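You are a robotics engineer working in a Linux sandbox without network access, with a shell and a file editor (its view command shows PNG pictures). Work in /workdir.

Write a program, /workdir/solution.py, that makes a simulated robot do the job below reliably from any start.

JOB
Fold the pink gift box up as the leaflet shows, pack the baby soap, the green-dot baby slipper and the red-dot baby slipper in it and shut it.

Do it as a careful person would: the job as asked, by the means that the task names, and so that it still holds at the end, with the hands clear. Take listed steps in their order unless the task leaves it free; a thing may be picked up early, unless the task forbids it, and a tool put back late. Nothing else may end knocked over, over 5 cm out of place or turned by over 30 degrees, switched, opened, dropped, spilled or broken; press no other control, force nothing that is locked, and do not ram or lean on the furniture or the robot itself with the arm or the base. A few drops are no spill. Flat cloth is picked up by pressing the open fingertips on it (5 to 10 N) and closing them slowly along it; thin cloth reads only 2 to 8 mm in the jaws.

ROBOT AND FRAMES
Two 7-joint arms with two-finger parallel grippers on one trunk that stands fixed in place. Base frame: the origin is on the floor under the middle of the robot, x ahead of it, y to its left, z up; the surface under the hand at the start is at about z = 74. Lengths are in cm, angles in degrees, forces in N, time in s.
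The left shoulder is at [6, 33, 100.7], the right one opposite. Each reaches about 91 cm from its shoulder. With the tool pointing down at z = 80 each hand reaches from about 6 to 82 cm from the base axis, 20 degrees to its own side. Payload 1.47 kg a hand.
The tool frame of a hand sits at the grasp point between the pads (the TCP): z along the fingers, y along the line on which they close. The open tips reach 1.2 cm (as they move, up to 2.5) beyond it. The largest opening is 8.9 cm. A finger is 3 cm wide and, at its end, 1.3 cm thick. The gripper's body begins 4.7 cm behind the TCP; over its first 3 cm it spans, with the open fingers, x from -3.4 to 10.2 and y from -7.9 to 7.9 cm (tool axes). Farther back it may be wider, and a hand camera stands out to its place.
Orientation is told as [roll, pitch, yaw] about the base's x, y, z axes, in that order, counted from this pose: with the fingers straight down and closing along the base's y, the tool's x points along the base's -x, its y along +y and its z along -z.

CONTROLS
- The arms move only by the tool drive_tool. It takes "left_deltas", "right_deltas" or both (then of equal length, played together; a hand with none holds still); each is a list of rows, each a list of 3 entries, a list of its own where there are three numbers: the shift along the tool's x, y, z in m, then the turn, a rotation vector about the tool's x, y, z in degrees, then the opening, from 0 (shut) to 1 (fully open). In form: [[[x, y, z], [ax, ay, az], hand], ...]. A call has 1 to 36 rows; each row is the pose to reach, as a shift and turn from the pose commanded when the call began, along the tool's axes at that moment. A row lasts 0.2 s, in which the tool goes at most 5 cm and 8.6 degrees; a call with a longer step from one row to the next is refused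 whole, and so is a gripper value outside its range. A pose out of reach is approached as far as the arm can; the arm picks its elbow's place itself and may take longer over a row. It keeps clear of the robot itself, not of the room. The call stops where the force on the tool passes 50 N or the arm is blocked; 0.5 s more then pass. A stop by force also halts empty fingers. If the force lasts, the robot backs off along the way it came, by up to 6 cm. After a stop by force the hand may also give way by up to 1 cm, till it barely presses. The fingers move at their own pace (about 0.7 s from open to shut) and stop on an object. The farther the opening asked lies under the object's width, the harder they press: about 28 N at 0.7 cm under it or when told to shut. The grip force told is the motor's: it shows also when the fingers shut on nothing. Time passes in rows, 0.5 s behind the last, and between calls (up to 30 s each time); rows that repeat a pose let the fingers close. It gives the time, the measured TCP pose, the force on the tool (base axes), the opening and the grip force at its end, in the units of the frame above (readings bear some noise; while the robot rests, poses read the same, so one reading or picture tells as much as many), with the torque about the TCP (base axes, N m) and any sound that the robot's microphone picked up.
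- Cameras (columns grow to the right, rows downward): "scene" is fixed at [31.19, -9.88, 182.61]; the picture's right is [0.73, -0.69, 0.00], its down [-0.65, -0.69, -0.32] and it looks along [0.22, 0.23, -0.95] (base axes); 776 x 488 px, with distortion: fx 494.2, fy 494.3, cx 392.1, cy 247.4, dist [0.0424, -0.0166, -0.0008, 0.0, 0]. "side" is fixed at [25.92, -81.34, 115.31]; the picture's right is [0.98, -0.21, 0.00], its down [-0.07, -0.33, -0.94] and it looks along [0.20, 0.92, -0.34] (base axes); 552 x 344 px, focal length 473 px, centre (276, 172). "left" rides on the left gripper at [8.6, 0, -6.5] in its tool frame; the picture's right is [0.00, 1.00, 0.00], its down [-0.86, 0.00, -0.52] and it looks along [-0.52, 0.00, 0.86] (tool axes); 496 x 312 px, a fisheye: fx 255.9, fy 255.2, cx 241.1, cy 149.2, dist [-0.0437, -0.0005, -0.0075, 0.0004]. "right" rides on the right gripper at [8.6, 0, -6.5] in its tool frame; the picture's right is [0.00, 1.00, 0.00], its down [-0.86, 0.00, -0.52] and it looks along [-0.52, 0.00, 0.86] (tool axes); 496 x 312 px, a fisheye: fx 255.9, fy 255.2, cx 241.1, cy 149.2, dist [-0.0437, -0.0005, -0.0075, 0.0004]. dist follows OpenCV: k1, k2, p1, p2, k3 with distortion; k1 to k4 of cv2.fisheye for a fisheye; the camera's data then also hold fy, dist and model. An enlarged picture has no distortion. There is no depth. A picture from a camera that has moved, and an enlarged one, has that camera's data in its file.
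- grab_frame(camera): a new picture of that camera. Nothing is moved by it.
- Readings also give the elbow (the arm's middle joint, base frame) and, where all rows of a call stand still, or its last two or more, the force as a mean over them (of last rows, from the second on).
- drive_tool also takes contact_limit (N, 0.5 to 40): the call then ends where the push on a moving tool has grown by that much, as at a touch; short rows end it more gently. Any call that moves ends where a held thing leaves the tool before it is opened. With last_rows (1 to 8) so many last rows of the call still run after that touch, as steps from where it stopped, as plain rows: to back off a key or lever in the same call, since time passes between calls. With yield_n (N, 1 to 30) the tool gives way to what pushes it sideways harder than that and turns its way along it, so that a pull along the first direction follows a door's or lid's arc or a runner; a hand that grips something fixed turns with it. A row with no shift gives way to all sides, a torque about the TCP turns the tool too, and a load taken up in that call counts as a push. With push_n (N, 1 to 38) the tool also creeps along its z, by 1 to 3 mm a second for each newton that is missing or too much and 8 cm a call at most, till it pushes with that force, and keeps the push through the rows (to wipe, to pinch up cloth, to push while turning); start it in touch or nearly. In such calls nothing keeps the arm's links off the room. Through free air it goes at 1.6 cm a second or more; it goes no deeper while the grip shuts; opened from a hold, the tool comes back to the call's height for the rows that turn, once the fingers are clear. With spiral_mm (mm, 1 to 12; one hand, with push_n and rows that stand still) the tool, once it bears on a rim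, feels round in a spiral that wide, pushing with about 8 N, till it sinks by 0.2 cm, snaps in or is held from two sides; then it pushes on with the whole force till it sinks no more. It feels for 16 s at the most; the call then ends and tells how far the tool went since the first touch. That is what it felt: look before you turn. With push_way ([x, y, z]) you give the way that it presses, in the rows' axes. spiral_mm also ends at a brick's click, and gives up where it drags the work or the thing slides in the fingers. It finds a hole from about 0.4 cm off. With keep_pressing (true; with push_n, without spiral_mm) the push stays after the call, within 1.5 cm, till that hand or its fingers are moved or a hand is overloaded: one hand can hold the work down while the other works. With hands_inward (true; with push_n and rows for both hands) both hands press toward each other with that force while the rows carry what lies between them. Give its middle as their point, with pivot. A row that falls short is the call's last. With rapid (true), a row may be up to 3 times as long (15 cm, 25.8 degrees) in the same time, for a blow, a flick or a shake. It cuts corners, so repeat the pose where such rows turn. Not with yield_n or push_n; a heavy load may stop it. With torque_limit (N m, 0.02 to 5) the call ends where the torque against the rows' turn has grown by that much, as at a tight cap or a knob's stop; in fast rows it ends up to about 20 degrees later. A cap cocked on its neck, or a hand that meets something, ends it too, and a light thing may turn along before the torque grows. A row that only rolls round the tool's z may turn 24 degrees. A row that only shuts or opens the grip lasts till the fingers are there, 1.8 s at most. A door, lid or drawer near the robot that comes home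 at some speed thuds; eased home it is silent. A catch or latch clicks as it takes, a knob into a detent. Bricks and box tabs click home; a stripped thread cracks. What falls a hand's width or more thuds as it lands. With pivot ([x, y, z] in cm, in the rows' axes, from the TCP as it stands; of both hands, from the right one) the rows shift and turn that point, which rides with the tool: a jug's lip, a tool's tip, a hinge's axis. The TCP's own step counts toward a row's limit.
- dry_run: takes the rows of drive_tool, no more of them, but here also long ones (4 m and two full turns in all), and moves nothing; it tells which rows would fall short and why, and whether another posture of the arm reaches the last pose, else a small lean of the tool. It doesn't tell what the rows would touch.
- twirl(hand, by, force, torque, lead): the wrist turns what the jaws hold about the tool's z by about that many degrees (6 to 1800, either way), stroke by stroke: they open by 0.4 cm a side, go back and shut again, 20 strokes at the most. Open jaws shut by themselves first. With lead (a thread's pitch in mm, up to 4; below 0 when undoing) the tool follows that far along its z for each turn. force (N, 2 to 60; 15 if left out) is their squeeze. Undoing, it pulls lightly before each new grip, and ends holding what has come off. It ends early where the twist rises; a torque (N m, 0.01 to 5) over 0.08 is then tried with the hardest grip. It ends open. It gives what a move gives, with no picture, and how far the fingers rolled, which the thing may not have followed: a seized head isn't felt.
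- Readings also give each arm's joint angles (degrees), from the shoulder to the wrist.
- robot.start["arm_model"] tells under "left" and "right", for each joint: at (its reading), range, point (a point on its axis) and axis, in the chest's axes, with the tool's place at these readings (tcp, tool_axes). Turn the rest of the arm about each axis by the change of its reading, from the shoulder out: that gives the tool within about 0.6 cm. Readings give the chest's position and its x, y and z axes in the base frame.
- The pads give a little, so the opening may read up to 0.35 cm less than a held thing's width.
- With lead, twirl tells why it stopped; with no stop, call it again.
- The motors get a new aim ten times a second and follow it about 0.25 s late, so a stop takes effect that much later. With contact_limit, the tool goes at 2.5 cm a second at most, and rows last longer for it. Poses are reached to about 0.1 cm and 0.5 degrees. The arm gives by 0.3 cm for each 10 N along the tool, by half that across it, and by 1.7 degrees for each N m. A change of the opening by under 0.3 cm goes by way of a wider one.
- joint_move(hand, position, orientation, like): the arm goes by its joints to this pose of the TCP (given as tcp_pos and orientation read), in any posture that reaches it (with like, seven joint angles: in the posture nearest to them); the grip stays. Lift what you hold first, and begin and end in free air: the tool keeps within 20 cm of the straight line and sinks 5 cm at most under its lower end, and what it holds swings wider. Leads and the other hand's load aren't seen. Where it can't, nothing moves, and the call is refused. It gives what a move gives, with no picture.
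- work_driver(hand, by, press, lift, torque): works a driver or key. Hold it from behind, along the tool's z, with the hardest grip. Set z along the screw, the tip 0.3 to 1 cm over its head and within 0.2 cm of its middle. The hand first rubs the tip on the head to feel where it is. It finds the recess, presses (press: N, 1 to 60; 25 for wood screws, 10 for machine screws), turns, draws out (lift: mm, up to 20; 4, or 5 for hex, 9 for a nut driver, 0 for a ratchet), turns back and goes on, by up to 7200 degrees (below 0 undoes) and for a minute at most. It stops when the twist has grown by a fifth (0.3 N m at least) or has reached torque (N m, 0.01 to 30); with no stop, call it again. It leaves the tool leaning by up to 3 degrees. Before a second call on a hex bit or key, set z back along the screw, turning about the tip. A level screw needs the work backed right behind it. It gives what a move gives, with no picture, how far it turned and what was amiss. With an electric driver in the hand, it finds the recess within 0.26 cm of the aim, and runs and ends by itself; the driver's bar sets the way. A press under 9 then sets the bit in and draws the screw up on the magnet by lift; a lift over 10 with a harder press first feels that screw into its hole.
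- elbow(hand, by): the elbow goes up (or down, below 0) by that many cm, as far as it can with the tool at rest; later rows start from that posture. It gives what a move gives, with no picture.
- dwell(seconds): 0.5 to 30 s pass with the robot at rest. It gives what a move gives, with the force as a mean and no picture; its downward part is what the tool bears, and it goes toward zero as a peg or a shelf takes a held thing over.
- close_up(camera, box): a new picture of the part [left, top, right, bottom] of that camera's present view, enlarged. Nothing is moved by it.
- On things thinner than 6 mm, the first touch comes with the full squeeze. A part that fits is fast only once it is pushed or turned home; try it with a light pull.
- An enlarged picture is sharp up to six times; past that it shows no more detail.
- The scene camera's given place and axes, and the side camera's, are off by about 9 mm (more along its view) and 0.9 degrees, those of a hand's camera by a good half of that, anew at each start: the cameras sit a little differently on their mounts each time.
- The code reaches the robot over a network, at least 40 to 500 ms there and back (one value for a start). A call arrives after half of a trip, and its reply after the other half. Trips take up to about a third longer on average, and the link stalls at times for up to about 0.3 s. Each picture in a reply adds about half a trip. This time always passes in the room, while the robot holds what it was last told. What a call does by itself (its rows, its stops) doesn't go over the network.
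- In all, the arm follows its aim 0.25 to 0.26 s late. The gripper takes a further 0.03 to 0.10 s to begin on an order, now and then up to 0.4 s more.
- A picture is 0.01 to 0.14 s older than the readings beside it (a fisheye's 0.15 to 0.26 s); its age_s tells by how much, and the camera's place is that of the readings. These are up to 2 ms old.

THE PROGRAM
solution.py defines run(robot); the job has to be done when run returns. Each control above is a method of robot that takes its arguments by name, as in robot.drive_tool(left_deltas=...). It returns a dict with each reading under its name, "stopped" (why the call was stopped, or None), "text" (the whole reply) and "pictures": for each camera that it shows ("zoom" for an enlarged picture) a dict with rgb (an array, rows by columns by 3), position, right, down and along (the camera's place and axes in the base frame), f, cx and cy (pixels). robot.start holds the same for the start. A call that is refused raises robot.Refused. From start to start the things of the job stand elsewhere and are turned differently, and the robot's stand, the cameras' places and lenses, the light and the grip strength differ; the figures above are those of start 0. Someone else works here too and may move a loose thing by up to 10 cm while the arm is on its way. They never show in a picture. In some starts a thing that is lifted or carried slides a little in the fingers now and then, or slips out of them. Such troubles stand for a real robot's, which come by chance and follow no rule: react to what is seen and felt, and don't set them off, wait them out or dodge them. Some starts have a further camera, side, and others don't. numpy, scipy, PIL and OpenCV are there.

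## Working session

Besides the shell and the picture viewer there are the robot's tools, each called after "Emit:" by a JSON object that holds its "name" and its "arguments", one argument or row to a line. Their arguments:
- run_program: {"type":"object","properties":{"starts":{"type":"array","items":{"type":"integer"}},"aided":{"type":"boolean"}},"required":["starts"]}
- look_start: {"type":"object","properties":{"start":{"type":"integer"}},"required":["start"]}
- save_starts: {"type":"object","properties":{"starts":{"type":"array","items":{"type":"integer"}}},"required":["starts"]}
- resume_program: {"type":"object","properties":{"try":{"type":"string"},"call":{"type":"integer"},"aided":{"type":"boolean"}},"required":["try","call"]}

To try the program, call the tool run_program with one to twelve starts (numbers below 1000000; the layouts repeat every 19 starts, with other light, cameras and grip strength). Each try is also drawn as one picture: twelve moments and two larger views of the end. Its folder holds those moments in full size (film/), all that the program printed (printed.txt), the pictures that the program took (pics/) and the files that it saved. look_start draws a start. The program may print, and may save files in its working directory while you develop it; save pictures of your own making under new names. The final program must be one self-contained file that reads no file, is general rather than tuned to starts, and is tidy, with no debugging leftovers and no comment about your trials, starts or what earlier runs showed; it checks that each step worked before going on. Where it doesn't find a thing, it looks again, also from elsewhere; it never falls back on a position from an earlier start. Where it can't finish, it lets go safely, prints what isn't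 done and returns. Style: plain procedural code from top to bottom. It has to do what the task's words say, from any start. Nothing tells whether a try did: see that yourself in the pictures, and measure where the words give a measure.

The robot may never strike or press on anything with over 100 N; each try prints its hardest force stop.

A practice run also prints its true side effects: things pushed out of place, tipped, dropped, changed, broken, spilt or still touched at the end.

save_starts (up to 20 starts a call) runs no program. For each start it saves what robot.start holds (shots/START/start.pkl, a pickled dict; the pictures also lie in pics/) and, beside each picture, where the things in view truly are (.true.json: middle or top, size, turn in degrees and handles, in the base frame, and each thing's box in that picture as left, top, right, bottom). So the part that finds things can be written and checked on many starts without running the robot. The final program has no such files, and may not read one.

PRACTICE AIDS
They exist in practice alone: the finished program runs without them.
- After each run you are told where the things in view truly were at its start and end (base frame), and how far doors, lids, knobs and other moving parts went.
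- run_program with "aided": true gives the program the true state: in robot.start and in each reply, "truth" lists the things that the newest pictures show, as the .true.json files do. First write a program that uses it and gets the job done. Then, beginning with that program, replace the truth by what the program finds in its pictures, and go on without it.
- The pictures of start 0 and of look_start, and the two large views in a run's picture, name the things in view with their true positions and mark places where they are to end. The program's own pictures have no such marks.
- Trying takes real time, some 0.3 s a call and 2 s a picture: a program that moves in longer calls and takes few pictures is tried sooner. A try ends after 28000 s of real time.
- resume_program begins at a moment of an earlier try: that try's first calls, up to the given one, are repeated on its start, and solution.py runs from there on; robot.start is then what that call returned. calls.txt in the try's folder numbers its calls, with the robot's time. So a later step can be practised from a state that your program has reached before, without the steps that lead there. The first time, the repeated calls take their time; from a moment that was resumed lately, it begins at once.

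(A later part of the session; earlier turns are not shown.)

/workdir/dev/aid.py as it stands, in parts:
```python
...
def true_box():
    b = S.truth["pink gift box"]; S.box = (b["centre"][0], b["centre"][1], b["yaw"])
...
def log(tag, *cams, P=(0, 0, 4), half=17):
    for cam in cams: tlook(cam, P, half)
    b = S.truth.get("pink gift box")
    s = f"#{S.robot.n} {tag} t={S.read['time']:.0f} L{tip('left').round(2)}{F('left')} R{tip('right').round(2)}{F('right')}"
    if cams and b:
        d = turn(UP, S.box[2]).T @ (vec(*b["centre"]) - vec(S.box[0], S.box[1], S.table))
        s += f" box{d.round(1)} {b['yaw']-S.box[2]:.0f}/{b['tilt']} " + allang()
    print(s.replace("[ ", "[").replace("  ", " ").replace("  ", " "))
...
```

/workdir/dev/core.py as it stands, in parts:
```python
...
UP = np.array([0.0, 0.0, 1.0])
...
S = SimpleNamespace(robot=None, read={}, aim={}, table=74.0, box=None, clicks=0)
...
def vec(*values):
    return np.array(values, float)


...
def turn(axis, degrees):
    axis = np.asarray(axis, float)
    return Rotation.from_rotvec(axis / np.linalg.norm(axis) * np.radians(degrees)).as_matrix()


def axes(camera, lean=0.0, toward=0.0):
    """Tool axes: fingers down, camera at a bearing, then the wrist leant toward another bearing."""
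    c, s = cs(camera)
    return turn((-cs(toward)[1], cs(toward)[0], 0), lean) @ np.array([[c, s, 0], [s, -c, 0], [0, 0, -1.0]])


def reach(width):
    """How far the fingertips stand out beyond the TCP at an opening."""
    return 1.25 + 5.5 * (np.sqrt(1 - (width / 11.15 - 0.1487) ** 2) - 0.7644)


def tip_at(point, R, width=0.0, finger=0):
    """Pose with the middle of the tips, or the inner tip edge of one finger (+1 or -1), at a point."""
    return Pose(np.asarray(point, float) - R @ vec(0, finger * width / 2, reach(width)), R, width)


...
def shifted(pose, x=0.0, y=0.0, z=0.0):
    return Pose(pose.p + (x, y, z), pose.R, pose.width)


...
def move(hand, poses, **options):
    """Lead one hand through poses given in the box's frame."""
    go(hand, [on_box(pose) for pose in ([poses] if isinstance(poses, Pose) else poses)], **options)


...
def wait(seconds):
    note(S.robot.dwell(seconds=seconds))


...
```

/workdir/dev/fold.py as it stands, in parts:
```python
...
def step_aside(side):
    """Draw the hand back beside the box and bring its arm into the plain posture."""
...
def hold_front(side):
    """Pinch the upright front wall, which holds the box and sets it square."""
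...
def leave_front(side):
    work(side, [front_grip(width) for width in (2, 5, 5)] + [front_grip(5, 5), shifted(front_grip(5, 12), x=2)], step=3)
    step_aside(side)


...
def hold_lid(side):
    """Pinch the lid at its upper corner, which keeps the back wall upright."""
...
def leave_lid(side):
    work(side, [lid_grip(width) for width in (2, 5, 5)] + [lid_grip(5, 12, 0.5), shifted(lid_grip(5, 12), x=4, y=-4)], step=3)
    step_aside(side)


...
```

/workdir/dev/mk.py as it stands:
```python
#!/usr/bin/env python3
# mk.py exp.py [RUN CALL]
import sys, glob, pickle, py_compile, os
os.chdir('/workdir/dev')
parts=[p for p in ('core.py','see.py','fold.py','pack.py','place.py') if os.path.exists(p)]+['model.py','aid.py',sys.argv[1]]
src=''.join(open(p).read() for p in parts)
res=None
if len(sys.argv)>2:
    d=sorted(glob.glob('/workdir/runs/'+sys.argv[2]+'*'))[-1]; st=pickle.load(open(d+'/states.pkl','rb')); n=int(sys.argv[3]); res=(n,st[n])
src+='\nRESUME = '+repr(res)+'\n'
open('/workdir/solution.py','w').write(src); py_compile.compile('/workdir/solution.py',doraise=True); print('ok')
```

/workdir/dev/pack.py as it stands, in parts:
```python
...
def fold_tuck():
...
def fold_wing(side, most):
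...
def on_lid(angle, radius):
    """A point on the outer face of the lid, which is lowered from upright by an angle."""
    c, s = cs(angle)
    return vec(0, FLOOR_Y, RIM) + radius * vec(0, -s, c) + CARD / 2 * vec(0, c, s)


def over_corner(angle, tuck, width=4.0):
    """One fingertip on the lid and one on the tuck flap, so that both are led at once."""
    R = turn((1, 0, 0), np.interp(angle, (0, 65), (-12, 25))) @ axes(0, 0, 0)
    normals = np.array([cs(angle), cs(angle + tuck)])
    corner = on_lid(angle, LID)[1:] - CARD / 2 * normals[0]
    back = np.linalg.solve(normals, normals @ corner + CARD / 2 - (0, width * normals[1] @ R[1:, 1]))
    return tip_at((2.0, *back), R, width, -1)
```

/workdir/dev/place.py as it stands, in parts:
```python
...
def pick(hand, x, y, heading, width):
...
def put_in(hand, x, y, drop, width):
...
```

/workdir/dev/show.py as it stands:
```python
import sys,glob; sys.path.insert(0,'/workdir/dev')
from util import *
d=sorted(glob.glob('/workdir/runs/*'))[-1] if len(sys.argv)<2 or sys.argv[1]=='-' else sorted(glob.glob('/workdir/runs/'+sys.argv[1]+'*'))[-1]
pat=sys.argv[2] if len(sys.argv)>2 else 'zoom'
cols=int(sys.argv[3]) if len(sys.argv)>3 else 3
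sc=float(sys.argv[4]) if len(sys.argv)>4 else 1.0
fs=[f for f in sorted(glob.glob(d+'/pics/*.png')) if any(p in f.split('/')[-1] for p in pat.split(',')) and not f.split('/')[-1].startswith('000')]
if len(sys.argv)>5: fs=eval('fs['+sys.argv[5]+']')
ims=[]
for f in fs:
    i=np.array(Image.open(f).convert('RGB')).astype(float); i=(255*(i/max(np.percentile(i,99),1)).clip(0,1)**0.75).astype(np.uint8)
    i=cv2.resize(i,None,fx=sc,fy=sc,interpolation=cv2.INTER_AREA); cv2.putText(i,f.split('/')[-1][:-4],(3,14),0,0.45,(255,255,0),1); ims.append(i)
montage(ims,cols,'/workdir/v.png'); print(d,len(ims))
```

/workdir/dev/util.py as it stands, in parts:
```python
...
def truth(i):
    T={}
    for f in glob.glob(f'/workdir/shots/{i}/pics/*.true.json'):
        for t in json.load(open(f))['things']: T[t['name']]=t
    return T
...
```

Emit:
{"name": "resume_program", "arguments": {
  "try": "057_start10",
  "call": 118,
  "aided": true
}}

```text
start 10: the program ran to its end; ended at 442 s after 59 calls; force stops 0; side effects: none; picture: runs/062_start10/film.png
truly, at the start (base frame, cm): pink gift box middle [45.3, 6.1, 74.1], turned -95.0 degrees; baby soap middle [54.7, 40.9, 75.2], turned -145.0 degrees; pink gift box inside top [45.7, 6.1, 74.3], turned -95.0 degrees; green-dot baby slipper middle [39.3, 36.2, 75.6], turned -107.0 degrees; red-dot baby slipper middle [48.8, -22.9, 75.6], turned -85.0 degrees; pink gift box left inner wall middle [47.1, 26.7, 74.1], turned to 0.0 degrees (shut 90.0, open 0.0); pink gift box right outer wall middle [44.1, -7.7, 74.1], turned to 0.0 degrees (shut 90.0, open 0.0); pink gift box right wall top middle [43.7, -11.1, 74.1], turned to 0.0 degrees (shut 90.0, open 0.0); pink gift box left wall top middle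 [46.8, 23.3, 74.1], turned to 0.0 degrees (shut 90.0, open 0.0); pink gift box right inner wall middle [43.5, -14.4, 74.1], turned to 0.0 degrees (shut 90.0, open 0.0); pink gift box right back ear middle [53.1, -7.9, 74.1], turned to 0.0 degrees (shut 90.0, open 0.0); pink gift box left front ear middle [37.4, 20.1, 74.1], turned to -0.0 degrees (shut 90.0, open 0.0); pink gift box left outer wall middle [46.5, 20.0, 74.1], turned to 0.0 degrees (shut 90.0, open 0.0); pink gift box right front ear middle [35.1, -6.2, 74.1], turned to -0.0 degrees (shut 90.0, open 0.0); pink gift box back wall middle [54.5, 5.3, 74.1], turned to -0.0 degrees (shut 90.0, open 0.0); pink gift box right lid wing middle [62.5, -7.4, 74.1], turned to 0.0 degrees (shut 90.0, open 0.0)
truly, at the end (base frame, cm): pink gift box middle [47.7, 7.1, 74.1], turned -90.0 degrees; baby soap middle [54.7, 40.9, 75.2], turned -145.0 degrees; pink gift box inside top [48.1, 7.1, 74.3], turned -90.0 degrees; green-dot baby slipper middle [39.3, 36.2, 75.6], turned -107.0 degrees; red-dot baby slipper middle [48.8, -22.9, 75.6], turned -85.0 degrees; pink gift box left lid wing middle [53.9, 19.0, 86.4], turned to -0.1 degrees (shut 90.0, open 0.0); pink gift box right lid wing middle [54.0, -4.9, 86.4], turned to 0.1 degrees (shut 90.0, open 0.0); pink gift box left wall top middle [47.7, 17.6, 80.3], turned to 88.2 degrees (shut 90.0, open 0.0); pink gift box right wall top middle [47.8, -3.5, 80.3], turned to 87.0 degrees (shut 90.0, open 0.0); pink gift box left outer wall middle [47.7, 17.9, 77.2], turned to 89.5 degrees (shut 90.0, open 0.0); pink gift box right outer wall middle [47.8, -3.8, 77.2], turned to 89.5 degrees (shut 90.0, open 0.0); pink gift box left front ear middle [44.0, 17.6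, 77.3], turned to 89.5 degrees (shut 90.0, open 0.0); pink gift box right front ear middle [44.1, -3.5, 77.3], turned to 89.5 degrees (shut 90.0, open 0.0); pink gift box left inner wall middle [47.7, 17.2, 77.3], turned to 91.1 degrees (shut 90.0, open 0.0); pink gift box right inner wall middle [47.8, -3.1, 77.3], turned to 92.3 degrees (shut 90.0, open 0.0); pink gift box left back ear middle [51.1, 17.6, 77.1], turned to 89.5 degrees (shut 90.0, open 0.0)
truly, parts that move: pink gift box left inner wall turns from 90 (shut) to 0 (open) degrees: 0 at the start, -0.6 to 109.4 on the way, 91.1 at the end; pink gift box right outer wall turns from 90 (shut) to 0 (open) degrees: 0 at the start, 0 to 90.4 on the way, 89.5 at the end; pink gift box right wall top turns from 90 (shut) to 0 (open) degrees: 0 at the start, 0 to 87.1 on the way, 87 at the end; pink gift box left wall top turns from 90 (shut) to 0 (open) degrees: 0 at the start, -0.8 to 94.1 on the way, 88.2 at the end; pink gift box right inner wall turns from 90 (shut) to 0 (open) degrees: 0 at the start, 0 to 109.7 on the way, 92.3 at the end; pink gift box right back ear turns from 90 (shut) to 0 (open) degrees: 0 at the start, -24.1 to 140.4 on the way, 89.5 at the end; pink gift box left front ear turns from 90 (shut) to 0 (open) degrees: -0 at the start, -15.5 to 144.5 on the way, 89.5 at the end; pink gift box left outer wall turns from 90 (shut) to 0 (open) degrees: 0 at the start, -1.9 to 90.4 on the way, 89.5 at the end
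#124 low t=340 L[-7.72 6.13 14.06][-0.3 0.6 6.7] R[8.24 -1.7 2.69][0.1 -0. -0.1] box[-0. -0.1 0.1] 0/0 back=89 front=84 Lbear=86 Lfear=83 Linner=1 Louter=47 Ltop=1 lid=1 Rbear=90 Rfear=90 Rinner=52 Rwing=1 Router=90 Rtop=80
#126 pinch t=347 L[-7.71 6.11 14.07][-1.1 -0.2 6.5] R[10.47 -1.69 1.91][-1.2 2.5 2.4] box[-0. -0.2 0.1] -1/0 back=89 front=85 Lbear=86 Lfear=83 Linner=1 Louter=47 Ltop=1 lid=1 Rbear=90 Rfear=90 Rinner=110 Rwing=1 Router=90 Rtop=70
0.95 18.2
  !! heard click, click
#129 drag t=351 L[-7.71 6.08 14.06][-1. -0.2 5.9] R[10.46 -1.68 1.57][2.2 -1.9 24. ] box[-0. -0.2 0.1] 0/0 back=89 front=85 Lbear=86 Lfear=83 Linner=1 Louter=47 Ltop=1 lid=1 Rbear=90 Rfear=90 Rinner=100 Rwing=1 Router=90 Rtop=80
#141 rolled t=371 L[-7.66 6.1 14.07][-0.8 -0.1 6.4] R[22.03 -2.01 17.03][0.1 -0.1 0.1] box[-0. -0.2 0.2] 0/0 back=89 front=85 Lbear=86 Lfear=83 Linner=1 Louter=47 Ltop=1 lid=1 Rbear=90 Rfear=90 Rinner=92 Rwing=1 Router=90 Rtop=87
#153 low t=401 L[-8.26 -1.66 2.61][0.9 -0.3 0.5] R[7.57 6.03 14.14][0.3 0.4 5.4] box[-0. -0.2 0.2] 0/0 back=89 front=85 Lbear=90 Lfear=90 Linner=38 Louter=89 Ltop=94 lid=1 Rbear=90 Rfear=90 Rinner=92 Router=90 Rtop=87
#155 pinch t=407 L[-10.48 -1.7 1.86][-1.2 0.9 4. ] R[7.56 6.01 14.13][0.3 -0.4 5.8] box[-0. -0.3 0.1] 0/0 back=89 front=86 Lbear=90 Lfear=90 Linner=109 Louter=90 Ltop=71 lid=1 Rbear=90 Rfear=90 Rinner=92 Router=90 Rtop=87
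0.95 22.8
  !! heard click, click
#158 drag t=411 L[-10.49 -1.69 1.72][-1.5 -3.3 29.7] R[7.57 5.99 14.12][0.1 0.5 5.4] box[-0. -0.3 0.1] 0/0 back=89 front=86 Lbear=90 Lfear=90 Linner=100 Louter=90 Ltop=81 lid=1 Rbear=90 Rfear=90 Rinner=92 Router=90 Rtop=87
#170 rolled t=431 L[-22.04 -2.02 17. ][0. -0. -0.2] R[7.49 5.98 14.12][-0.5 -0.2 6. ] box[-0.1 -0.3 0.2] 0/0 back=89 front=86 Lbear=90 Lfear=90 Linner=92 Louter=90 Ltop=88 lid=1 Rbear=90 Rfear=90 Rinner=92 Router=90 Rtop=87
#177 folded t=440 L[-22.04 -2. 16.99][-0. 0.1 -0.2] R[21.99 -1.98 16.99][-0.1 -0. -0. ] box[-0.1 -0.3 0.1] 0/0 back=89 front=86 Lbear=90 Lfear=90 Linner=91 Louter=90 Ltop=88 lid=1 Rbear=90 Rfear=90 Rinner=92 Router=90 Rtop=87
4
```

```bash
cd /workdir/dev; cat > e12.py <<'EOF'


def where(name):
    t = S.truth[name]
    d = turn(UP, S.box[2]).T @ (vec(*t["centre"]) - vec(S.box[0], S.box[1], S.table))
    print("  ", name, d.round(2), t["yaw"] - S.box[2], t["tilt"])
def main():
    log("start", "scene", half=40)
    for name, hand, x, y, drop, width, off in (("baby soap", "left", 0, 0.3, 0.1, 5.0, 0), ("green-dot baby slipper", "left", -5.6, 0.4, 1.4, 5.0, 90), ("red-dot baby slipper", "right", 5.6, 0.4, 1.4, 5.0, 90)):
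        true_box()
        t = S.truth[name]
        pick(hand, *t["centre"][:2], t["yaw"] + off, width)
        put_in(hand, x, y, drop, width)
        log("placed", "scene", half=12)
        where(name)
    true_box()
    hold_lid(-1)
    fold_tuck()
    fold_wing(1, 141)
    hold_front(1)
    leave_lid(-1)
    fold_wing(-1, 152)
    leave_front(1)
    log("step6", "side", "scene", P=(0, 0, 10))
EOF
./mk.py e12.py 062 177; cd ..; python3 dev/show.py 058 left,right 4 0.9
```

```text
ok
/workdir/runs/058_start10 12
```

Emit:
{"name": "resume_program", "arguments": {
  "try": "062_start10",
  "call": 177,
  "aided": true
}}

```text
start 10: the program ran to its end; ended at 671 s after 103 calls; force stops 0; side effects: none; picture: runs/063_start10/film.png
truly, at the start (base frame, cm): pink gift box middle [45.3, 6.1, 74.1], turned -95.0 degrees; baby soap middle [54.7, 40.9, 75.2], turned -145.0 degrees; pink gift box inside top [45.7, 6.1, 74.3], turned -95.0 degrees; green-dot baby slipper middle [39.3, 36.2, 75.6], turned -107.0 degrees; red-dot baby slipper middle [48.8, -22.9, 75.6], turned -85.0 degrees; pink gift box left inner wall middle [47.1, 26.7, 74.1], turned to 0.0 degrees (shut 90.0, open 0.0); pink gift box right outer wall middle [44.1, -7.7, 74.1], turned to 0.0 degrees (shut 90.0, open 0.0); pink gift box right wall top middle [43.7, -11.1, 74.1], turned to 0.0 degrees (shut 90.0, open 0.0); pink gift box left wall top middle [46.8, 23.3, 74.1], turned to 0.0 degrees (shut 90.0, open 0.0); pink gift box right inner wall middle [43.5, -14.4, 74.1], turned to 0.0 degrees (shut 90.0, open 0.0); pink gift box right back ear middle [53.1, -7.9, 74.1], turned to 0.0 degrees (shut 90.0, open 0.0); pink gift box left front ear middle [37.4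, 20.1, 74.1], turned to -0.0 degrees (shut 90.0, open 0.0); pink gift box left outer wall middle [46.5, 20.0, 74.1], turned to 0.0 degrees (shut 90.0, open 0.0); pink gift box right front ear middle [35.1, -6.2, 74.1], turned to -0.0 degrees (shut 90.0, open 0.0); pink gift box back wall middle [54.5, 5.3, 74.1], turned to -0.0 degrees (shut 90.0, open 0.0); pink gift box right lid wing middle [62.5, -7.4, 74.1], turned to 0.0 degrees (shut 90.0, open 0.0)
truly, at the end (base frame, cm): pink gift box middle [47.9, 7.0, 74.1], turned -90.0 degrees; baby soap middle [48.0, 6.3, 75.5], turned 3.0 degrees; pink gift box inside top [48.3, 7.0, 74.3], turned -90.0 degrees; green-dot baby slipper middle [48.2, 12.7, 75.9], turned 89.0 degrees; red-dot baby slipper middle [48.1, 1.3, 75.9], turned 91.0 degrees; pink gift box right lid wing middle [51.6, -3.0, 86.4], turned to 82.3 degrees (shut 90.0, open 0.0); pink gift box left lid wing middle [51.6, 16.8, 86.4], turned to 85.6 degrees (shut 90.0, open 0.0); pink gift box right wall top middle [47.8, -3.5, 80.3], turned to 86.1 degrees (shut 90.0, open 0.0); pink gift box left wall top middle [47.9, 17.5, 80.3], turned to 88.2 degrees (shut 90.0, open 0.0); pink gift box right outer wall middle [47.8, -3.9, 77.2], turned to 89.6 degrees (shut 90.0, open 0.0); pink gift box left outer wall middle [47.9, 17.8, 77.2], turned to 89.6 degrees (shut 90.0, open 0.0); pink gift box right front ear middle [44.4, -3.5, 77.1], turned to 89.5 degrees (shut 90.0, open 0.0); pink gift box left front ear middle [44.5, 17.5, 77.1], turned to 89.5 degrees (shut 90.0, open 0.0); pink gift box right inner wall middle [47.8, -3.2, 77.3], turned to 93.2 degrees (shut 90.0, open 0.0); pink gift box left inner wall middle [47.9, 17.1, 77.3], turned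 to 91.2 degrees (shut 90.0, open 0.0); pink gift box tuck flap middle [51.3, 7.0, 92.9], turned to 75.4 degrees (shut 90.0, open 0.0)
truly, parts that move: pink gift box left inner wall turns from 90 (shut) to 0 (open) degrees: 0 at the start, 0 to 109.4 on the way, 91.2 at the end; pink gift box right outer wall turns from 90 (shut) to 0 (open) degrees: 0 at the start, 0 to 90.4 on the way, 89.6 at the end; pink gift box right wall top turns from 90 (shut) to 0 (open) degrees: 0 at the start, 0 to 86.5 on the way, 86.1 at the end; pink gift box left wall top turns from 90 (shut) to 0 (open) degrees: 0 at the start, 0 to 95.3 on the way, 88.2 at the end; pink gift box right inner wall turns from 90 (shut) to 0 (open) degrees: 0 at the start, 0 to 109.5 on the way, 93.2 at the end; pink gift box right back ear turns from 90 (shut) to 0 (open) degrees: 0 at the start, 0 to 90 on the way, 89.5 at the end; pink gift box left front ear turns from 90 (shut) to 0 (open) degrees: -0 at the start, -0 to 90 on the way, 89.5 at the end; pink gift box left outer wall turns from 90 (shut) to 0 (open) degrees: 0 at the start, 0 to 90.4 on the way, 89.6 at the end
ear=90 Rfear=90 Rinner=93 Router=90 Rtop=86
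   green-dot baby slipper [-5.7  0.3  1.9] 179.0 0
width 4.84 27.2 [-0.07  0.04  0.18]
width 4.81 27.1 [-0.5 -0.2 -0.8]
stopped in row 12 (right hand): the force on the tool changed by as much as was asked; the commanded pose now lies on the row's line, as far along as the tool got
#230 down t=552 L[-21.9 -2.02 17.03][0.3 -0.1 -0.7] R[5.68 0.45 2.91][0.5 0.1 1.1] box[0. 0.1 0.1] 0/0 back=89 front=86 Lbear=90 Lfear=90 Linner=91 Louter=90 Ltop=88 lid=1 Rbear=90 Rfear=90 Rinner=93 Router=90 Rtop=86
#237 placed t=566 L[-21.9 -2.02 17.03][-0.1 -0.2 -0.2] R[21.94 -2.01 16.98][-0.1 -0.3 -0. ] box[0.1 0.1 0.1] 0/0 back=89 front=86 Lbear=90 Lfear=90 Linner=91 Louter=90 Ltop=88 lid=1 Rbear=90 Rfear=90 Rinner=93 Router=90 Rtop=86
   red-dot baby slipper [5.8 0.3 1.9] 181.0 0
#243 tuck t=586 L[-7.7 6.35 14.23][-0.3 3.3 5.8] R[-3.77 2.87 16.23][5.4 -4.9 15.1] box[0. 0. 0.4] 1/2 back=89 front=86 Lbear=90 Lfear=90 Linner=91 Louter=90 Ltop=88 lid=5 Rbear=90 Rfear=90 Rinner=93 Router=90 Rtop=86 tuck=129
#249 tuck rest t=600 L[-7.73 6.21 14.23][-1.6 -1.1 8.4] R[21.98 -1.95 17.01][-0.1 -0.2 -0. ] box[0. 0.1 0.2] 1/0 back=89 front=86 Lbear=90 Lfear=90 Linner=91 Louter=90 Ltop=88 lid=2 Rbear=90 Rfear=90 Rinner=93 Router=90 Rtop=86 tuck=76
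#252 wing t=610 L[-7.66 6.2 14.21][-0.3 0. 9.2] R[7.45 3. 9.85][2.2 -0.9 -0.5] box[0. 0. 0.2] 0/0 back=89 front=86 Lbear=90 Lfear=90 Linner=91 Louter=90 Ltop=88 lid=1 Rbear=90 Rfear=90 Rinner=93 Rwing=141 Router=90 Rtop=86 tuck=76
#258 wing rest t=623 L[-7.67 6.2 14.21][-0.6 -0.1 8.2] R[21.99 -2.02 17.02][0.1 0.1 0.2] box[0. 0. 0.2] 0/0 back=89 front=86 Lbear=90 Lfear=90 Linner=91 Louter=90 Ltop=88 lid=2 Rbear=90 Rfear=90 Rinner=93 Rwing=82 Router=90 Rtop=86 tuck=76
#268 wing t=648 L[-6.91 3.36 9.77][-2.3 0. -0.2] R[5.66 -6.02 3.26][0.1 0.3 4.6] box[0.3 0.2 0.1] -1/0 back=89 front=90 Lbear=90 Lfear=90 Linner=91 Lwing=147 Louter=90 Ltop=88 lid=1 Rbear=90 Rfear=90 Rinner=93 Rwing=82 Router=90 Rtop=86 tuck=76
#274 wing rest t=661 L[-22.03 -2. 16.97][0.2 -0.2 0.3] R[5.54 -6.11 3.25][0.3 -0.3 3.6] box[0.1 0.1 0.2] 0/0 back=91 front=90 Lbear=90 Lfear=90 Linner=91 Lwing=86 Louter=90 Ltop=88 lid=-1 Rbear=90 Rfear=90 Rinner=93 Rwing=82 Router=90 Rtop=86 tuck=75
#280 step6 t=669 L[-22.02 -2. 16.96][-0. -0.1 0.1] R[22.03 -2.01 17.03][-0.2 -0.2 -0.2] box[0.1 0.1 0.1] 0/0 back=91 front=90 Lbear=90 Lfear=90 Linner=91 Lwing=86 Louter=90 Ltop=88 lid=-1 Rbear=90 Rfear=90 Rinner=93 Rwing=82 Router=90 Rtop=86 tuck=75
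```

View /workdir/v.png

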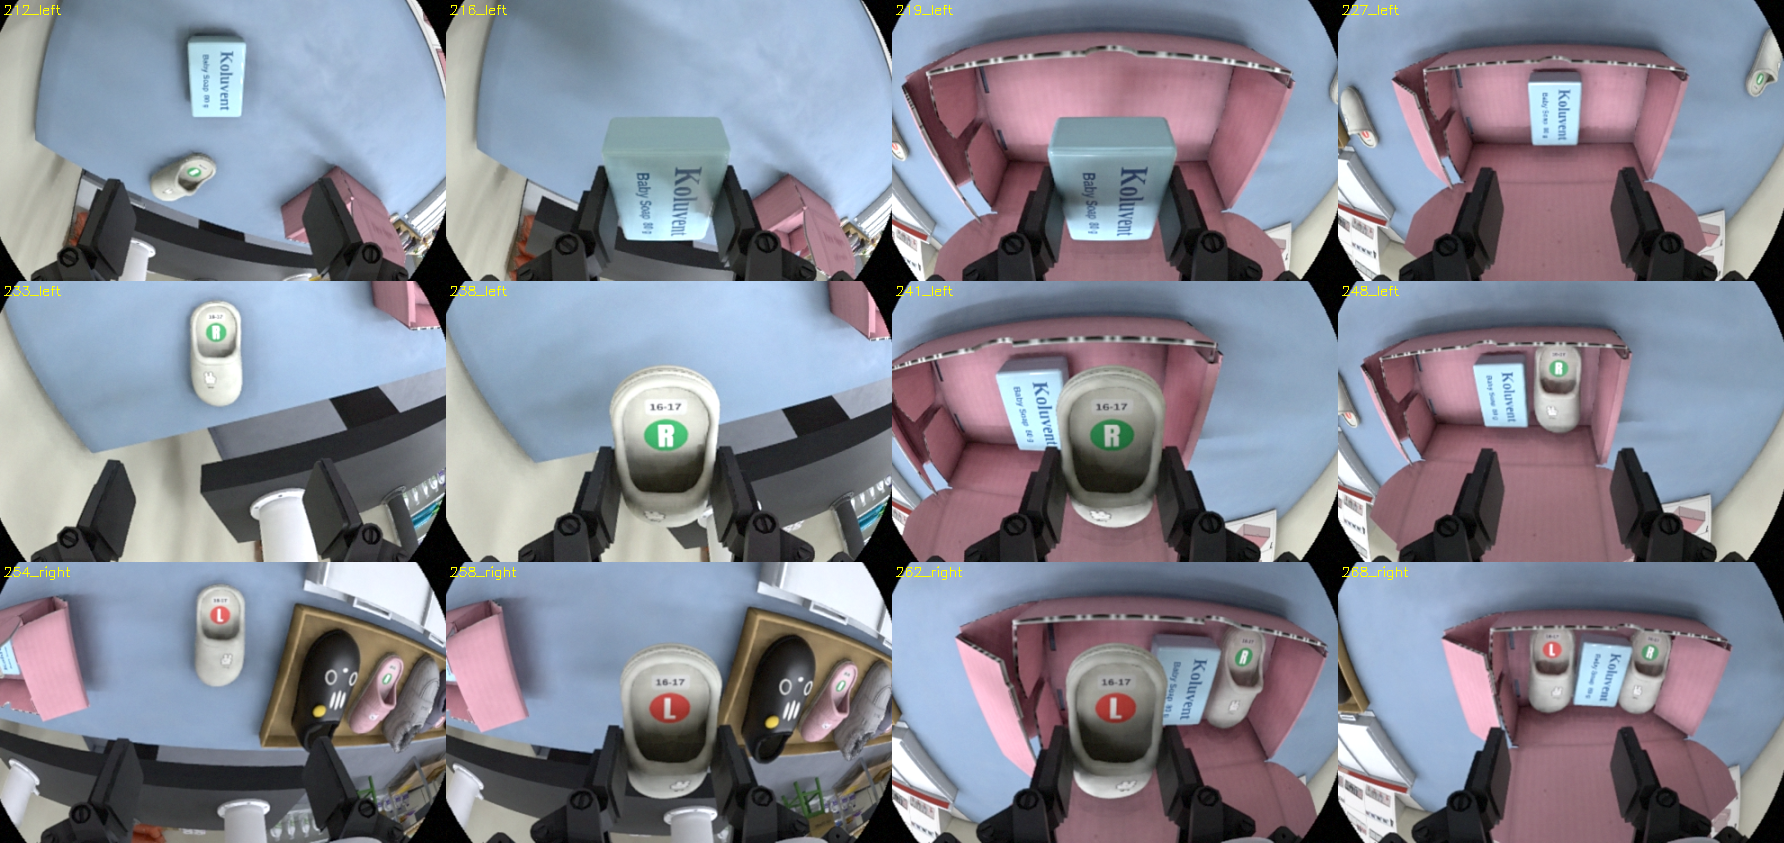

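```bash
cd /workdir/dev; cat > e14.py <<'EOF'


def main():
    true_box()
    P = (0, 0, 9)
    start = over_corner(0, 76)
    move("right", [shifted(start, x=16, y=-4, z=8), shifted(start, y=0.6, z=5), shifted(start, y=0.6, z=2)], step=2.5)
    move("right", [over_corner(0, 76), over_corner(0, 96), over_corner(3, 116)], step=0.5, rest=2)
    log("cage", "side", P=P, half=12)
    last = 3
    for a in (20, 40, 55, 62, 69):
        move("right", [over_corner(b, 116) for b in np.linspace(last, a, 5)[1:]], step=0.5, rest=2); last = a
        log(f"a{a}", "side", P=P, half=12)
EOF
./mk.py e14.py 063 280
```

```text
ok
```

Emit:
{"name": "resume_program", "arguments": {
  "try": "063_start10",
  "call": 280,
  "aided": true
}}

```text
start 10: the program ran to its end; ended at 694 s after 14 calls; force stops 0; side effects: gift lid is still touched; gift flap is still touched; picture: runs/064_start10/film.png
truly, at the start (base frame, cm): pink gift box middle [45.3, 6.1, 74.1], turned -95.0 degrees; baby soap middle [54.7, 40.9, 75.2], turned -145.0 degrees; pink gift box inside top [45.7, 6.1, 74.3], turned -95.0 degrees; green-dot baby slipper middle [39.3, 36.2, 75.6], turned -107.0 degrees; red-dot baby slipper middle [48.8, -22.9, 75.6], turned -85.0 degrees; pink gift box left inner wall middle [47.1, 26.7, 74.1], turned to 0.0 degrees (shut 90.0, open 0.0); pink gift box right outer wall middle [44.1, -7.7, 74.1], turned to 0.0 degrees (shut 90.0, open 0.0); pink gift box right wall top middle [43.7, -11.1, 74.1], turned to 0.0 degrees (shut 90.0, open 0.0); pink gift box left wall top middle [46.8, 23.3, 74.1], turned to 0.0 degrees (shut 90.0, open 0.0); pink gift box right inner wall middle [43.5, -14.4, 74.1], turned to 0.0 degrees (shut 90.0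, open 0.0); pink gift box right back ear middle [53.1, -7.9, 74.1], turned to 0.0 degrees (shut 90.0, open 0.0); pink gift box left front ear middle [37.4, 20.1, 74.1], turned to -0.0 degrees (shut 90.0, open 0.0); pink gift box left outer wall middle [46.5, 20.0, 74.1], turned to 0.0 degrees (shut 90.0, open 0.0); pink gift box right front ear middle [35.1, -6.2, 74.1], turned to -0.0 degrees (shut 90.0, open 0.0); pink gift box back wall middle [54.5, 5.3, 74.1], turned to -0.0 degrees (shut 90.0, open 0.0); pink gift box right lid wing middle [62.5, -7.4, 74.1], turned to 0.0 degrees (shut 90.0, open 0.0)
truly, at the end (base frame, cm): pink gift box middle [48.3, 6.9, 74.1], turned -90.0 degrees; baby soap middle [48.5, 7.2, 75.5], turned -1.0 degrees; pink gift box inside top [48.7, 6.9, 74.3], turned -90.0 degrees; green-dot baby slipper middle [48.6, 12.7, 75.9], turned 88.0 degrees; red-dot baby slipper middle [48.6, 1.1, 75.9], turned 91.0 degrees; pink gift box tuck flap middle [43.1, 6.9, 82.1], turned to 108.0 degrees (shut 90.0, open 0.0); pink gift box lid middle [48.8, 6.9, 82.5], turned to 66.5 degrees (shut 90.0, open 0.0); pink gift box front wall middle [42.2, 6.9, 77.2], turned to 89.7 degrees (shut 90.0, open 0.0); pink gift box right lid wing middle [47.8, -2.8, 80.5], turned to 88.4 degrees (shut 90.0, open 0.0); pink gift box right wall top middle [48.3, -3.6, 80.3], turned to 86.1 degrees (shut 90.0, open 0.0); pink gift box right front ear middle [44.9, -3.6, 77.1], turned to 89.5 degrees (shut 90.0, open 0.0); pink gift box right inner wall middle [48.3, -3.2, 77.3], turned to 93.2 degrees (shut 90.0, open 0.0); pink gift box right outer wall middle [48.3, -3.9, 77.2], turned to 89.6 degrees (shut 90.0, open 0.0); pink gift box left lid wing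 middle [47.8, 16.7, 80.5], turned to 88.4 degrees (shut 90.0, open 0.0); pink gift box back wall middle [54.4, 6.9, 77.2], turned to 91.3 degrees (shut 90.0, open 0.0); pink gift box left wall top middle [48.3, 17.5, 80.3], turned to 88.2 degrees (shut 90.0, open 0.0)
truly, parts that move: pink gift box left inner wall turns from 90 (shut) to 0 (open) degrees: 0 at the start, 0 to 91.1 on the way, 91.1 at the end; pink gift box right outer wall turns from 90 (shut) to 0 (open) degrees: 0 at the start, 0 to 89.6 on the way, 89.6 at the end; pink gift box right wall top turns from 90 (shut) to 0 (open) degrees: 0 at the start, 0 to 86.4 on the way, 86.1 at the end; pink gift box left wall top turns from 90 (shut) to 0 (open) degrees: 0 at the start, 0 to 88.3 on the way, 88.2 at the end; pink gift box right inner wall turns from 90 (shut) to 0 (open) degrees: 0 at the start, 0 to 93.2 on the way, 93.2 at the end; pink gift box right back ear turns from 90 (shut) to 0 (open) degrees: 0 at the start, 0 to 89.6 on the way, 89.6 at the end; pink gift box left front ear turns from 90 (shut) to 0 (open) degrees: -0 at the start, -0 to 89.5 on the way, 89.5 at the end; pink gift box left outer wall turns from 90 (shut) to 0 (open) degrees: 0 at the start, 0 to 89.6 on the way, 89.6 at the end
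#284 cage t=677 L[-22.08 -2.11 16.98][-0. 0.2 -0.1] R[2.02 3.8 16.06][-0.9 -0.6 2.8] box[0. 0. 0.1] 0/0 back=91 front=90 Lbear=90 Lfear=90 Linner=91 Lwing=85 Louter=90 Ltop=88 lid=4 Rbear=90 Rfear=90 Rinner=93 Rwing=82 Router=90 Rtop=86 tuck=114
#286 a20 t=681 L[-22.08 -2.1 16.98][0.2 -0. 0. ] R[2.08 1.3 14.9 ][-0. 1.2 4. ] box[-0. -0.1 0.1] 0/0 back=91 front=90 Lbear=90 Lfear=90 Linner=91 Lwing=85 Louter=90 Ltop=88 lid=16 Rbear=90 Rfear=90 Rinner=93 Rwing=82 Router=90 Rtop=86 tuck=114
#288 a40 t=684 L[-22.08 -2.11 16.99][0. -0. 0.] R[1.98 -1.2 12.69][1.7 -0.2 4.3] box[-0. -0.1 0.1] 0/0 back=91 front=90 Lbear=90 Lfear=90 Linner=91 Lwing=86 Louter=90 Ltop=88 lid=36 Rbear=90 Rfear=90 Rinner=93 Rwing=86 Router=90 Rtop=86 tuck=114
#290 a55 t=688 L[-22.09 -2.1 16.98][0.3 -0. 0.5] R[1.92 -2.52 10.59][-0.9 0.3 3.3] box[0. 0. 0.1] 0/0 back=91 front=90 Lbear=90 Lfear=90 Linner=91 Lwing=88 Louter=90 Ltop=88 lid=51 Rbear=90 Rfear=90 Rinner=93 Rwing=88 Router=90 Rtop=86 tuck=113
#292 a62 t=691 L[-22.08 -2.11 16.98][0.1 -0.1 -0. ] R[1.84 -2.86 9.45][-0.4 -1.2 3.2] box[-0.1 0.2 0.1] 0/0 back=91 front=90 Lbear=90 Lfear=90 Linner=91 Lwing=88 Louter=90 Ltop=88 lid=60 Rbear=90 Rfear=90 Rinner=93 Rwing=88 Router=90 Rtop=86 tuck=112
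#294 a69 t=693 L[-22.08 -2.11 16.98][0.1 -0.2 0.1] R[1.99 -3.05 8.53][-0.2 -0.9 3.1] box[0.1 0.4 0.1] 0/0 back=91 front=90 Lbear=90 Lfear=90 Linner=91 Lwing=88 Louter=90 Ltop=88 lid=66 Rbear=90 Rfear=90 Rinner=93 Rwing=88 Router=90 Rtop=86 tuck=108
```

```bash
cd /workdir; python3 dev/show.py - zoom 3 0.9
```

```text
/workdir/runs/064_start10 7
```

View /workdir/v.png

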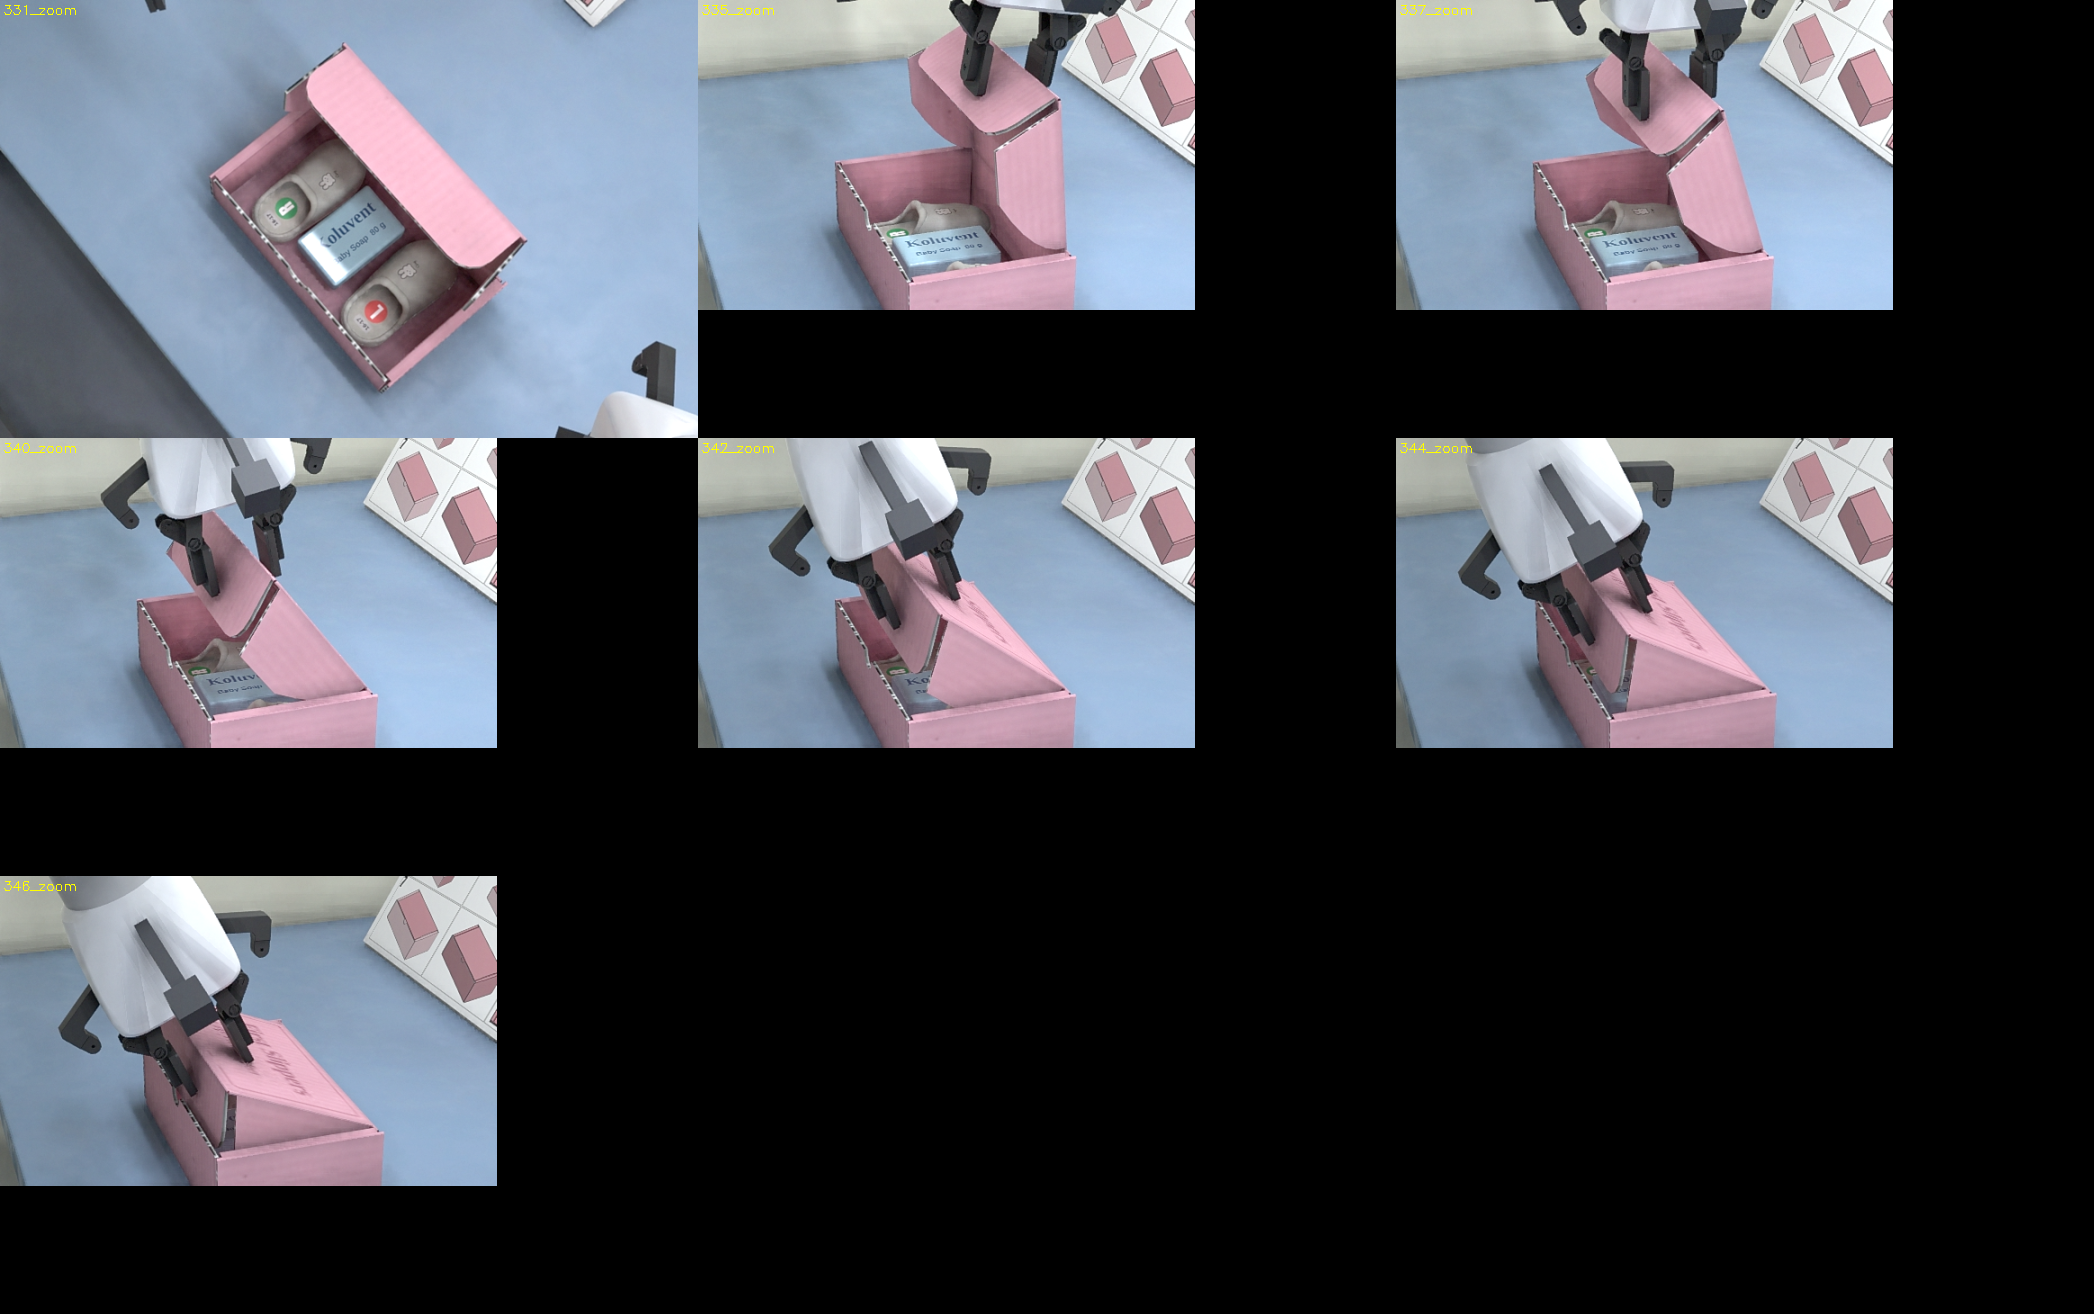

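```bash
cd /workdir/dev; cat > e14.py <<'EOF'


def lid_push(angle, width, lean, radius=9.3):
    return tip_at(on_lid(angle, radius) + vec(2, 0, 0), turn((1, 0, 0), lean) @ axes(0), width, -1)
def main():
    true_box()
    P = (0, 0, 9)
    start = over_corner(0, 76)
    move("right", [shifted(start, x=16, y=-4, z=8), shifted(start, y=0.6, z=5), shifted(start, y=0.6, z=2)], step=2.5)
    move("right", [over_corner(0, 76), over_corner(0, 96), over_corner(3, 116)], step=0.5)
    move("right", [over_corner(a, np.interp(a, (30, 60), (116, 121))) for a in np.linspace(3, 70, 15)[1:]], step=0.5)
    log("cage", "side", P=P, half=12)
    p = over_corner(70, 121); print(p.p + p.R @ vec(0, -2, reach(4)), on_lid(70, 9.3))
    move("right", [lid_push(a, w, l) for a, w, l in ((71, 4.6, 25), (72, 5.5, 24), (73, 6.5, 22), (74, 7.5, 19), (76, 8, 15))], step=0.4, rest=2)
    log("open", "side", P=P, half=12)
    for a in (84, 90, 92, 94):
        move("right", lid_push(a, 8, 10), step=0.4, rest=2)
        log(f"a{a}", "side", P=P, half=12)
    move("right", [lid_push(85, 8, 10), shifted(lid_push(85, 8, 10), z=8)], step=1.5)
    log("up", "side", P=P, half=12)
    step_aside(1)
    wait(20)
    log("end", "side", "scene", P=P, half=12)
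EOF
./mk.py e14.py 063 280
```

```text
ok
```

Emit:
{"name": "resume_program", "arguments": {
  "try": "063_start10",
  "call": 280,
  "aided": true
}}

```text
start 10: the program ran to its end; ended at 730 s after 24 calls; force stops 0; side effects: none; picture: runs/065_start10/film.png
truly, at the start (base frame, cm): pink gift box middle [45.3, 6.1, 74.1], turned -95.0 degrees; baby soap middle [54.7, 40.9, 75.2], turned -145.0 degrees; pink gift box inside top [45.7, 6.1, 74.3], turned -95.0 degrees; green-dot baby slipper middle [39.3, 36.2, 75.6], turned -107.0 degrees; red-dot baby slipper middle [48.8, -22.9, 75.6], turned -85.0 degrees; pink gift box left inner wall middle [47.1, 26.7, 74.1], turned to 0.0 degrees (shut 90.0, open 0.0); pink gift box right outer wall middle [44.1, -7.7, 74.1], turned to 0.0 degrees (shut 90.0, open 0.0); pink gift box right wall top middle [43.7, -11.1, 74.1], turned to 0.0 degrees (shut 90.0, open 0.0); pink gift box left wall top middle [46.8, 23.3, 74.1], turned to 0.0 degrees (shut 90.0, open 0.0); pink gift box right inner wall middle [43.5, -14.4, 74.1], turned to 0.0 degrees (shut 90.0, open 0.0); pink gift box right back ear middle [53.1, -7.9, 74.1], turned to 0.0 degrees (shut 90.0, open 0.0); pink gift box left front ear middle [37.4, 20.1, 74.1], turned to -0.0 degrees (shut 90.0, open 0.0); pink gift box left outer wall middle [46.5, 20.0, 74.1], turned to 0.0 degrees (shut 90.0, open 0.0); pink gift box right front ear middle [35.1, -6.2, 74.1], turned to -0.0 degrees (shut 90.0, open 0.0); pink gift box back wall middle [54.5, 5.3, 74.1], turned to -0.0 degrees (shut 90.0, open 0.0); pink gift box right lid wing middle [62.5, -7.4, 74.1], turned to 0.0 degrees (shut 90.0, open 0.0)
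truly, at the end (base frame, cm): pink gift box middle [47.0, 6.9, 74.1], turned -92.0 degrees; baby soap middle [47.2, 7.2, 75.5], turned -3.0 degrees; pink gift box inside top [47.4, 6.9, 74.3], turned -92.0 degrees; green-dot baby slipper middle [47.5, 12.7, 75.9], turned 87.0 degrees; red-dot baby slipper middle [47.1, 1.0, 75.9], turned 90.0 degrees; pink gift box right wall top middle [46.7, -3.7, 80.3], turned to 86.1 degrees (shut 90.0, open 0.0); pink gift box left wall top middle [47.3, 17.4, 80.3], turned to 88.2 degrees (shut 90.0, open 0.0); pink gift box right outer wall middle [46.7, -4.0, 77.2], turned to 89.6 degrees (shut 90.0, open 0.0); pink gift box left outer wall middle [47.3, 17.7, 77.2], turned to 89.6 degrees (shut 90.0, open 0.0); pink gift box right lid wing middle [46.7, -2.9, 77.8], turned to 89.0 degrees (shut 90.0, open 0.0); pink gift box right inner wall middle [46.7, -3.3, 77.3], turned to 93.2 degrees (shut 90.0, open 0.0); pink gift box left lid wing middle [47.2, 16.6, 77.8], turned to 89.0 degrees (shut 90.0, open 0.0); pink gift box left front ear middle [43.8, 17.5, 77.1], turned to 89.5 degrees (shut 90.0, open 0.0); pink gift box left inner wall middle [47.2, 17.0, 77.3], turned to 91.2 degrees (shut 90.0, open 0.0); pink gift box lid middle [47.0, 6.9, 80.0], turned to 90.9 degrees (shut 90.0, open 0.0); small left-foot black cat slipper middle [43.8, -36.1, 77.0], turned 94.0 degrees
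truly, parts that move: pink gift box left inner wall turns from 90 (shut) to 0 (open) degrees: 0 at the start, 0 to 91.2 on the way, 91.2 at the end; pink gift box right outer wall turns from 90 (shut) to 0 (open) degrees: 0 at the start, 0 to 89.6 on the way, 89.6 at the end; pink gift box right wall top turns from 90 (shut) to 0 (open) degrees: 0 at the start, 0 to 86.1 on the way, 86.1 at the end; pink gift box left wall top turns from 90 (shut) to 0 (open) degrees: 0 at the start, 0 to 88.2 on the way, 88.2 at the end; pink gift box right inner wall turns from 90 (shut) to 0 (open) degrees: 0 at the start, 0 to 93.2 on the way, 93.2 at the end; pink gift box right back ear turns from 90 (shut) to 0 (open) degrees: 0 at the start, 0 to 0 on the way, 0 at the end; pink gift box left front ear turns from 90 (shut) to 0 (open) degrees: -0 at the start, -0 to 89.5 on the way, 89.5 at the end; pink gift box left outer wall turns from 90 (shut) to 0 (open) degrees: 0 at the start, 0 to 89.6 on the way, 89.6 at the end
#285 cage t=683 L[-22.08 -2.11 16.99][0.3 0.1 0.3] R[1.92 -2.98 8.3 ][-1.6 -1.3 3.5] box[0. 0.3 0.1] 0/0 back=91 front=90 Lbear=90 Lfear=90 Linner=91 Lwing=88 Louter=90 Ltop=88 lid=67 Rbear=90 Rfear=90 Rinner=93 Rwing=88 Router=90 Rtop=86 tuck=112
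[ 2.   -1.02  8.99] [ 0.   -2.54  9.54]
#287 open t=688 L[-22.08 -2.1 16.99][-0.1 0. 0.6] R[2.02 -6.66 7.68][0. 0.1 2.7] box[0.1 -0.9 0.1] -2/0 back=91 front=90 Lbear=90 Lfear=90 Linner=91 Lwing=88 Louter=90 Ltop=88 lid=72 Rbear=90 Rfear=90 Rinner=93 Rwing=88 Router=90 Rtop=86 tuck=102
#289 a84 t=691 L[-22.08 -2.1 16.98][0.3 -0.1 0.1] R[2.04 -7. 6.67][-0.8 -0.4 2.1] box[0.1 -0.9 0.1] -2/0 back=91 front=90 Lbear=90 Lfear=90 Linner=91 Lwing=89 Louter=90 Ltop=88 lid=81 Rbear=90 Rfear=90 Rinner=93 Rwing=89 Router=90 Rtop=86 tuck=97
#291 a90 t=693 L[-22.08 -2.1 16.98][-0.4 -0.1 0.2] R[2.04 -7.06 5.73][0.1 -0.5 2.7] box[0.1 -0.9 0.1] -2/0 back=91 front=89 Lbear=90 Lfear=90 Linner=91 Lwing=89 Louter=90 Ltop=88 lid=88 Rbear=90 Rfear=90 Rinner=93 Rwing=89 Router=90 Rtop=86 tuck=92
#293 a92 t=695 L[-22.08 -2.1 16.98][-0.1 0.1 -0.2] R[2.07 -7.08 5.38][-0.9 0.1 2.3] box[0.1 -0.9 0.1] -2/0 back=91 front=89 Lbear=90 Lfear=90 Linner=91 Lwing=89 Louter=90 Ltop=88 lid=90 Rbear=90 Rfear=90 Rinner=93 Rwing=89 Router=90 Rtop=86 tuck=89
#295 a94 t=697 L[-22.08 -2.11 16.99][0.4 0.2 0. ] R[2.09 -6.86 5.21][1.1 0.8 6.2] box[0.1 -0.9 0.1] -2/0 back=91 front=89 Lbear=90 Lfear=90 Linner=91 Lwing=89 Louter=90 Ltop=88 lid=91 Rbear=90 Rfear=90 Rinner=93 Rwing=89 Router=90 Rtop=86 tuck=89
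#297 up t=700 L[-22.08 -2.1 16.98][-0.4 0.4 -0.6] R[1.91 -7.04 14.39][0.6 -0.6 -0.8] box[0.1 -0.9 0.1] -2/0 back=91 front=89 Lbear=90 Lfear=90 Linner=91 Lwing=89 Louter=90 Ltop=88 lid=91 Rbear=90 Rfear=90 Rinner=93 Rwing=89 Router=90 Rtop=86 tuck=89
#304 end t=728 L[-22.08 -2.1 16.98][-0. 0. -0.] R[22.01 -2.01 16.96][-0. -0.1 0. ] box[0.1 -0.9 0.1] -2/0 back=91 front=89 Lbear=90 Lfear=90 Linner=91 Lwing=89 Louter=90 Ltop=88 lid=91 Rbear=90 Rfear=90 Rinner=93 Rwing=89 Router=90 Rtop=86 tuck=89
```

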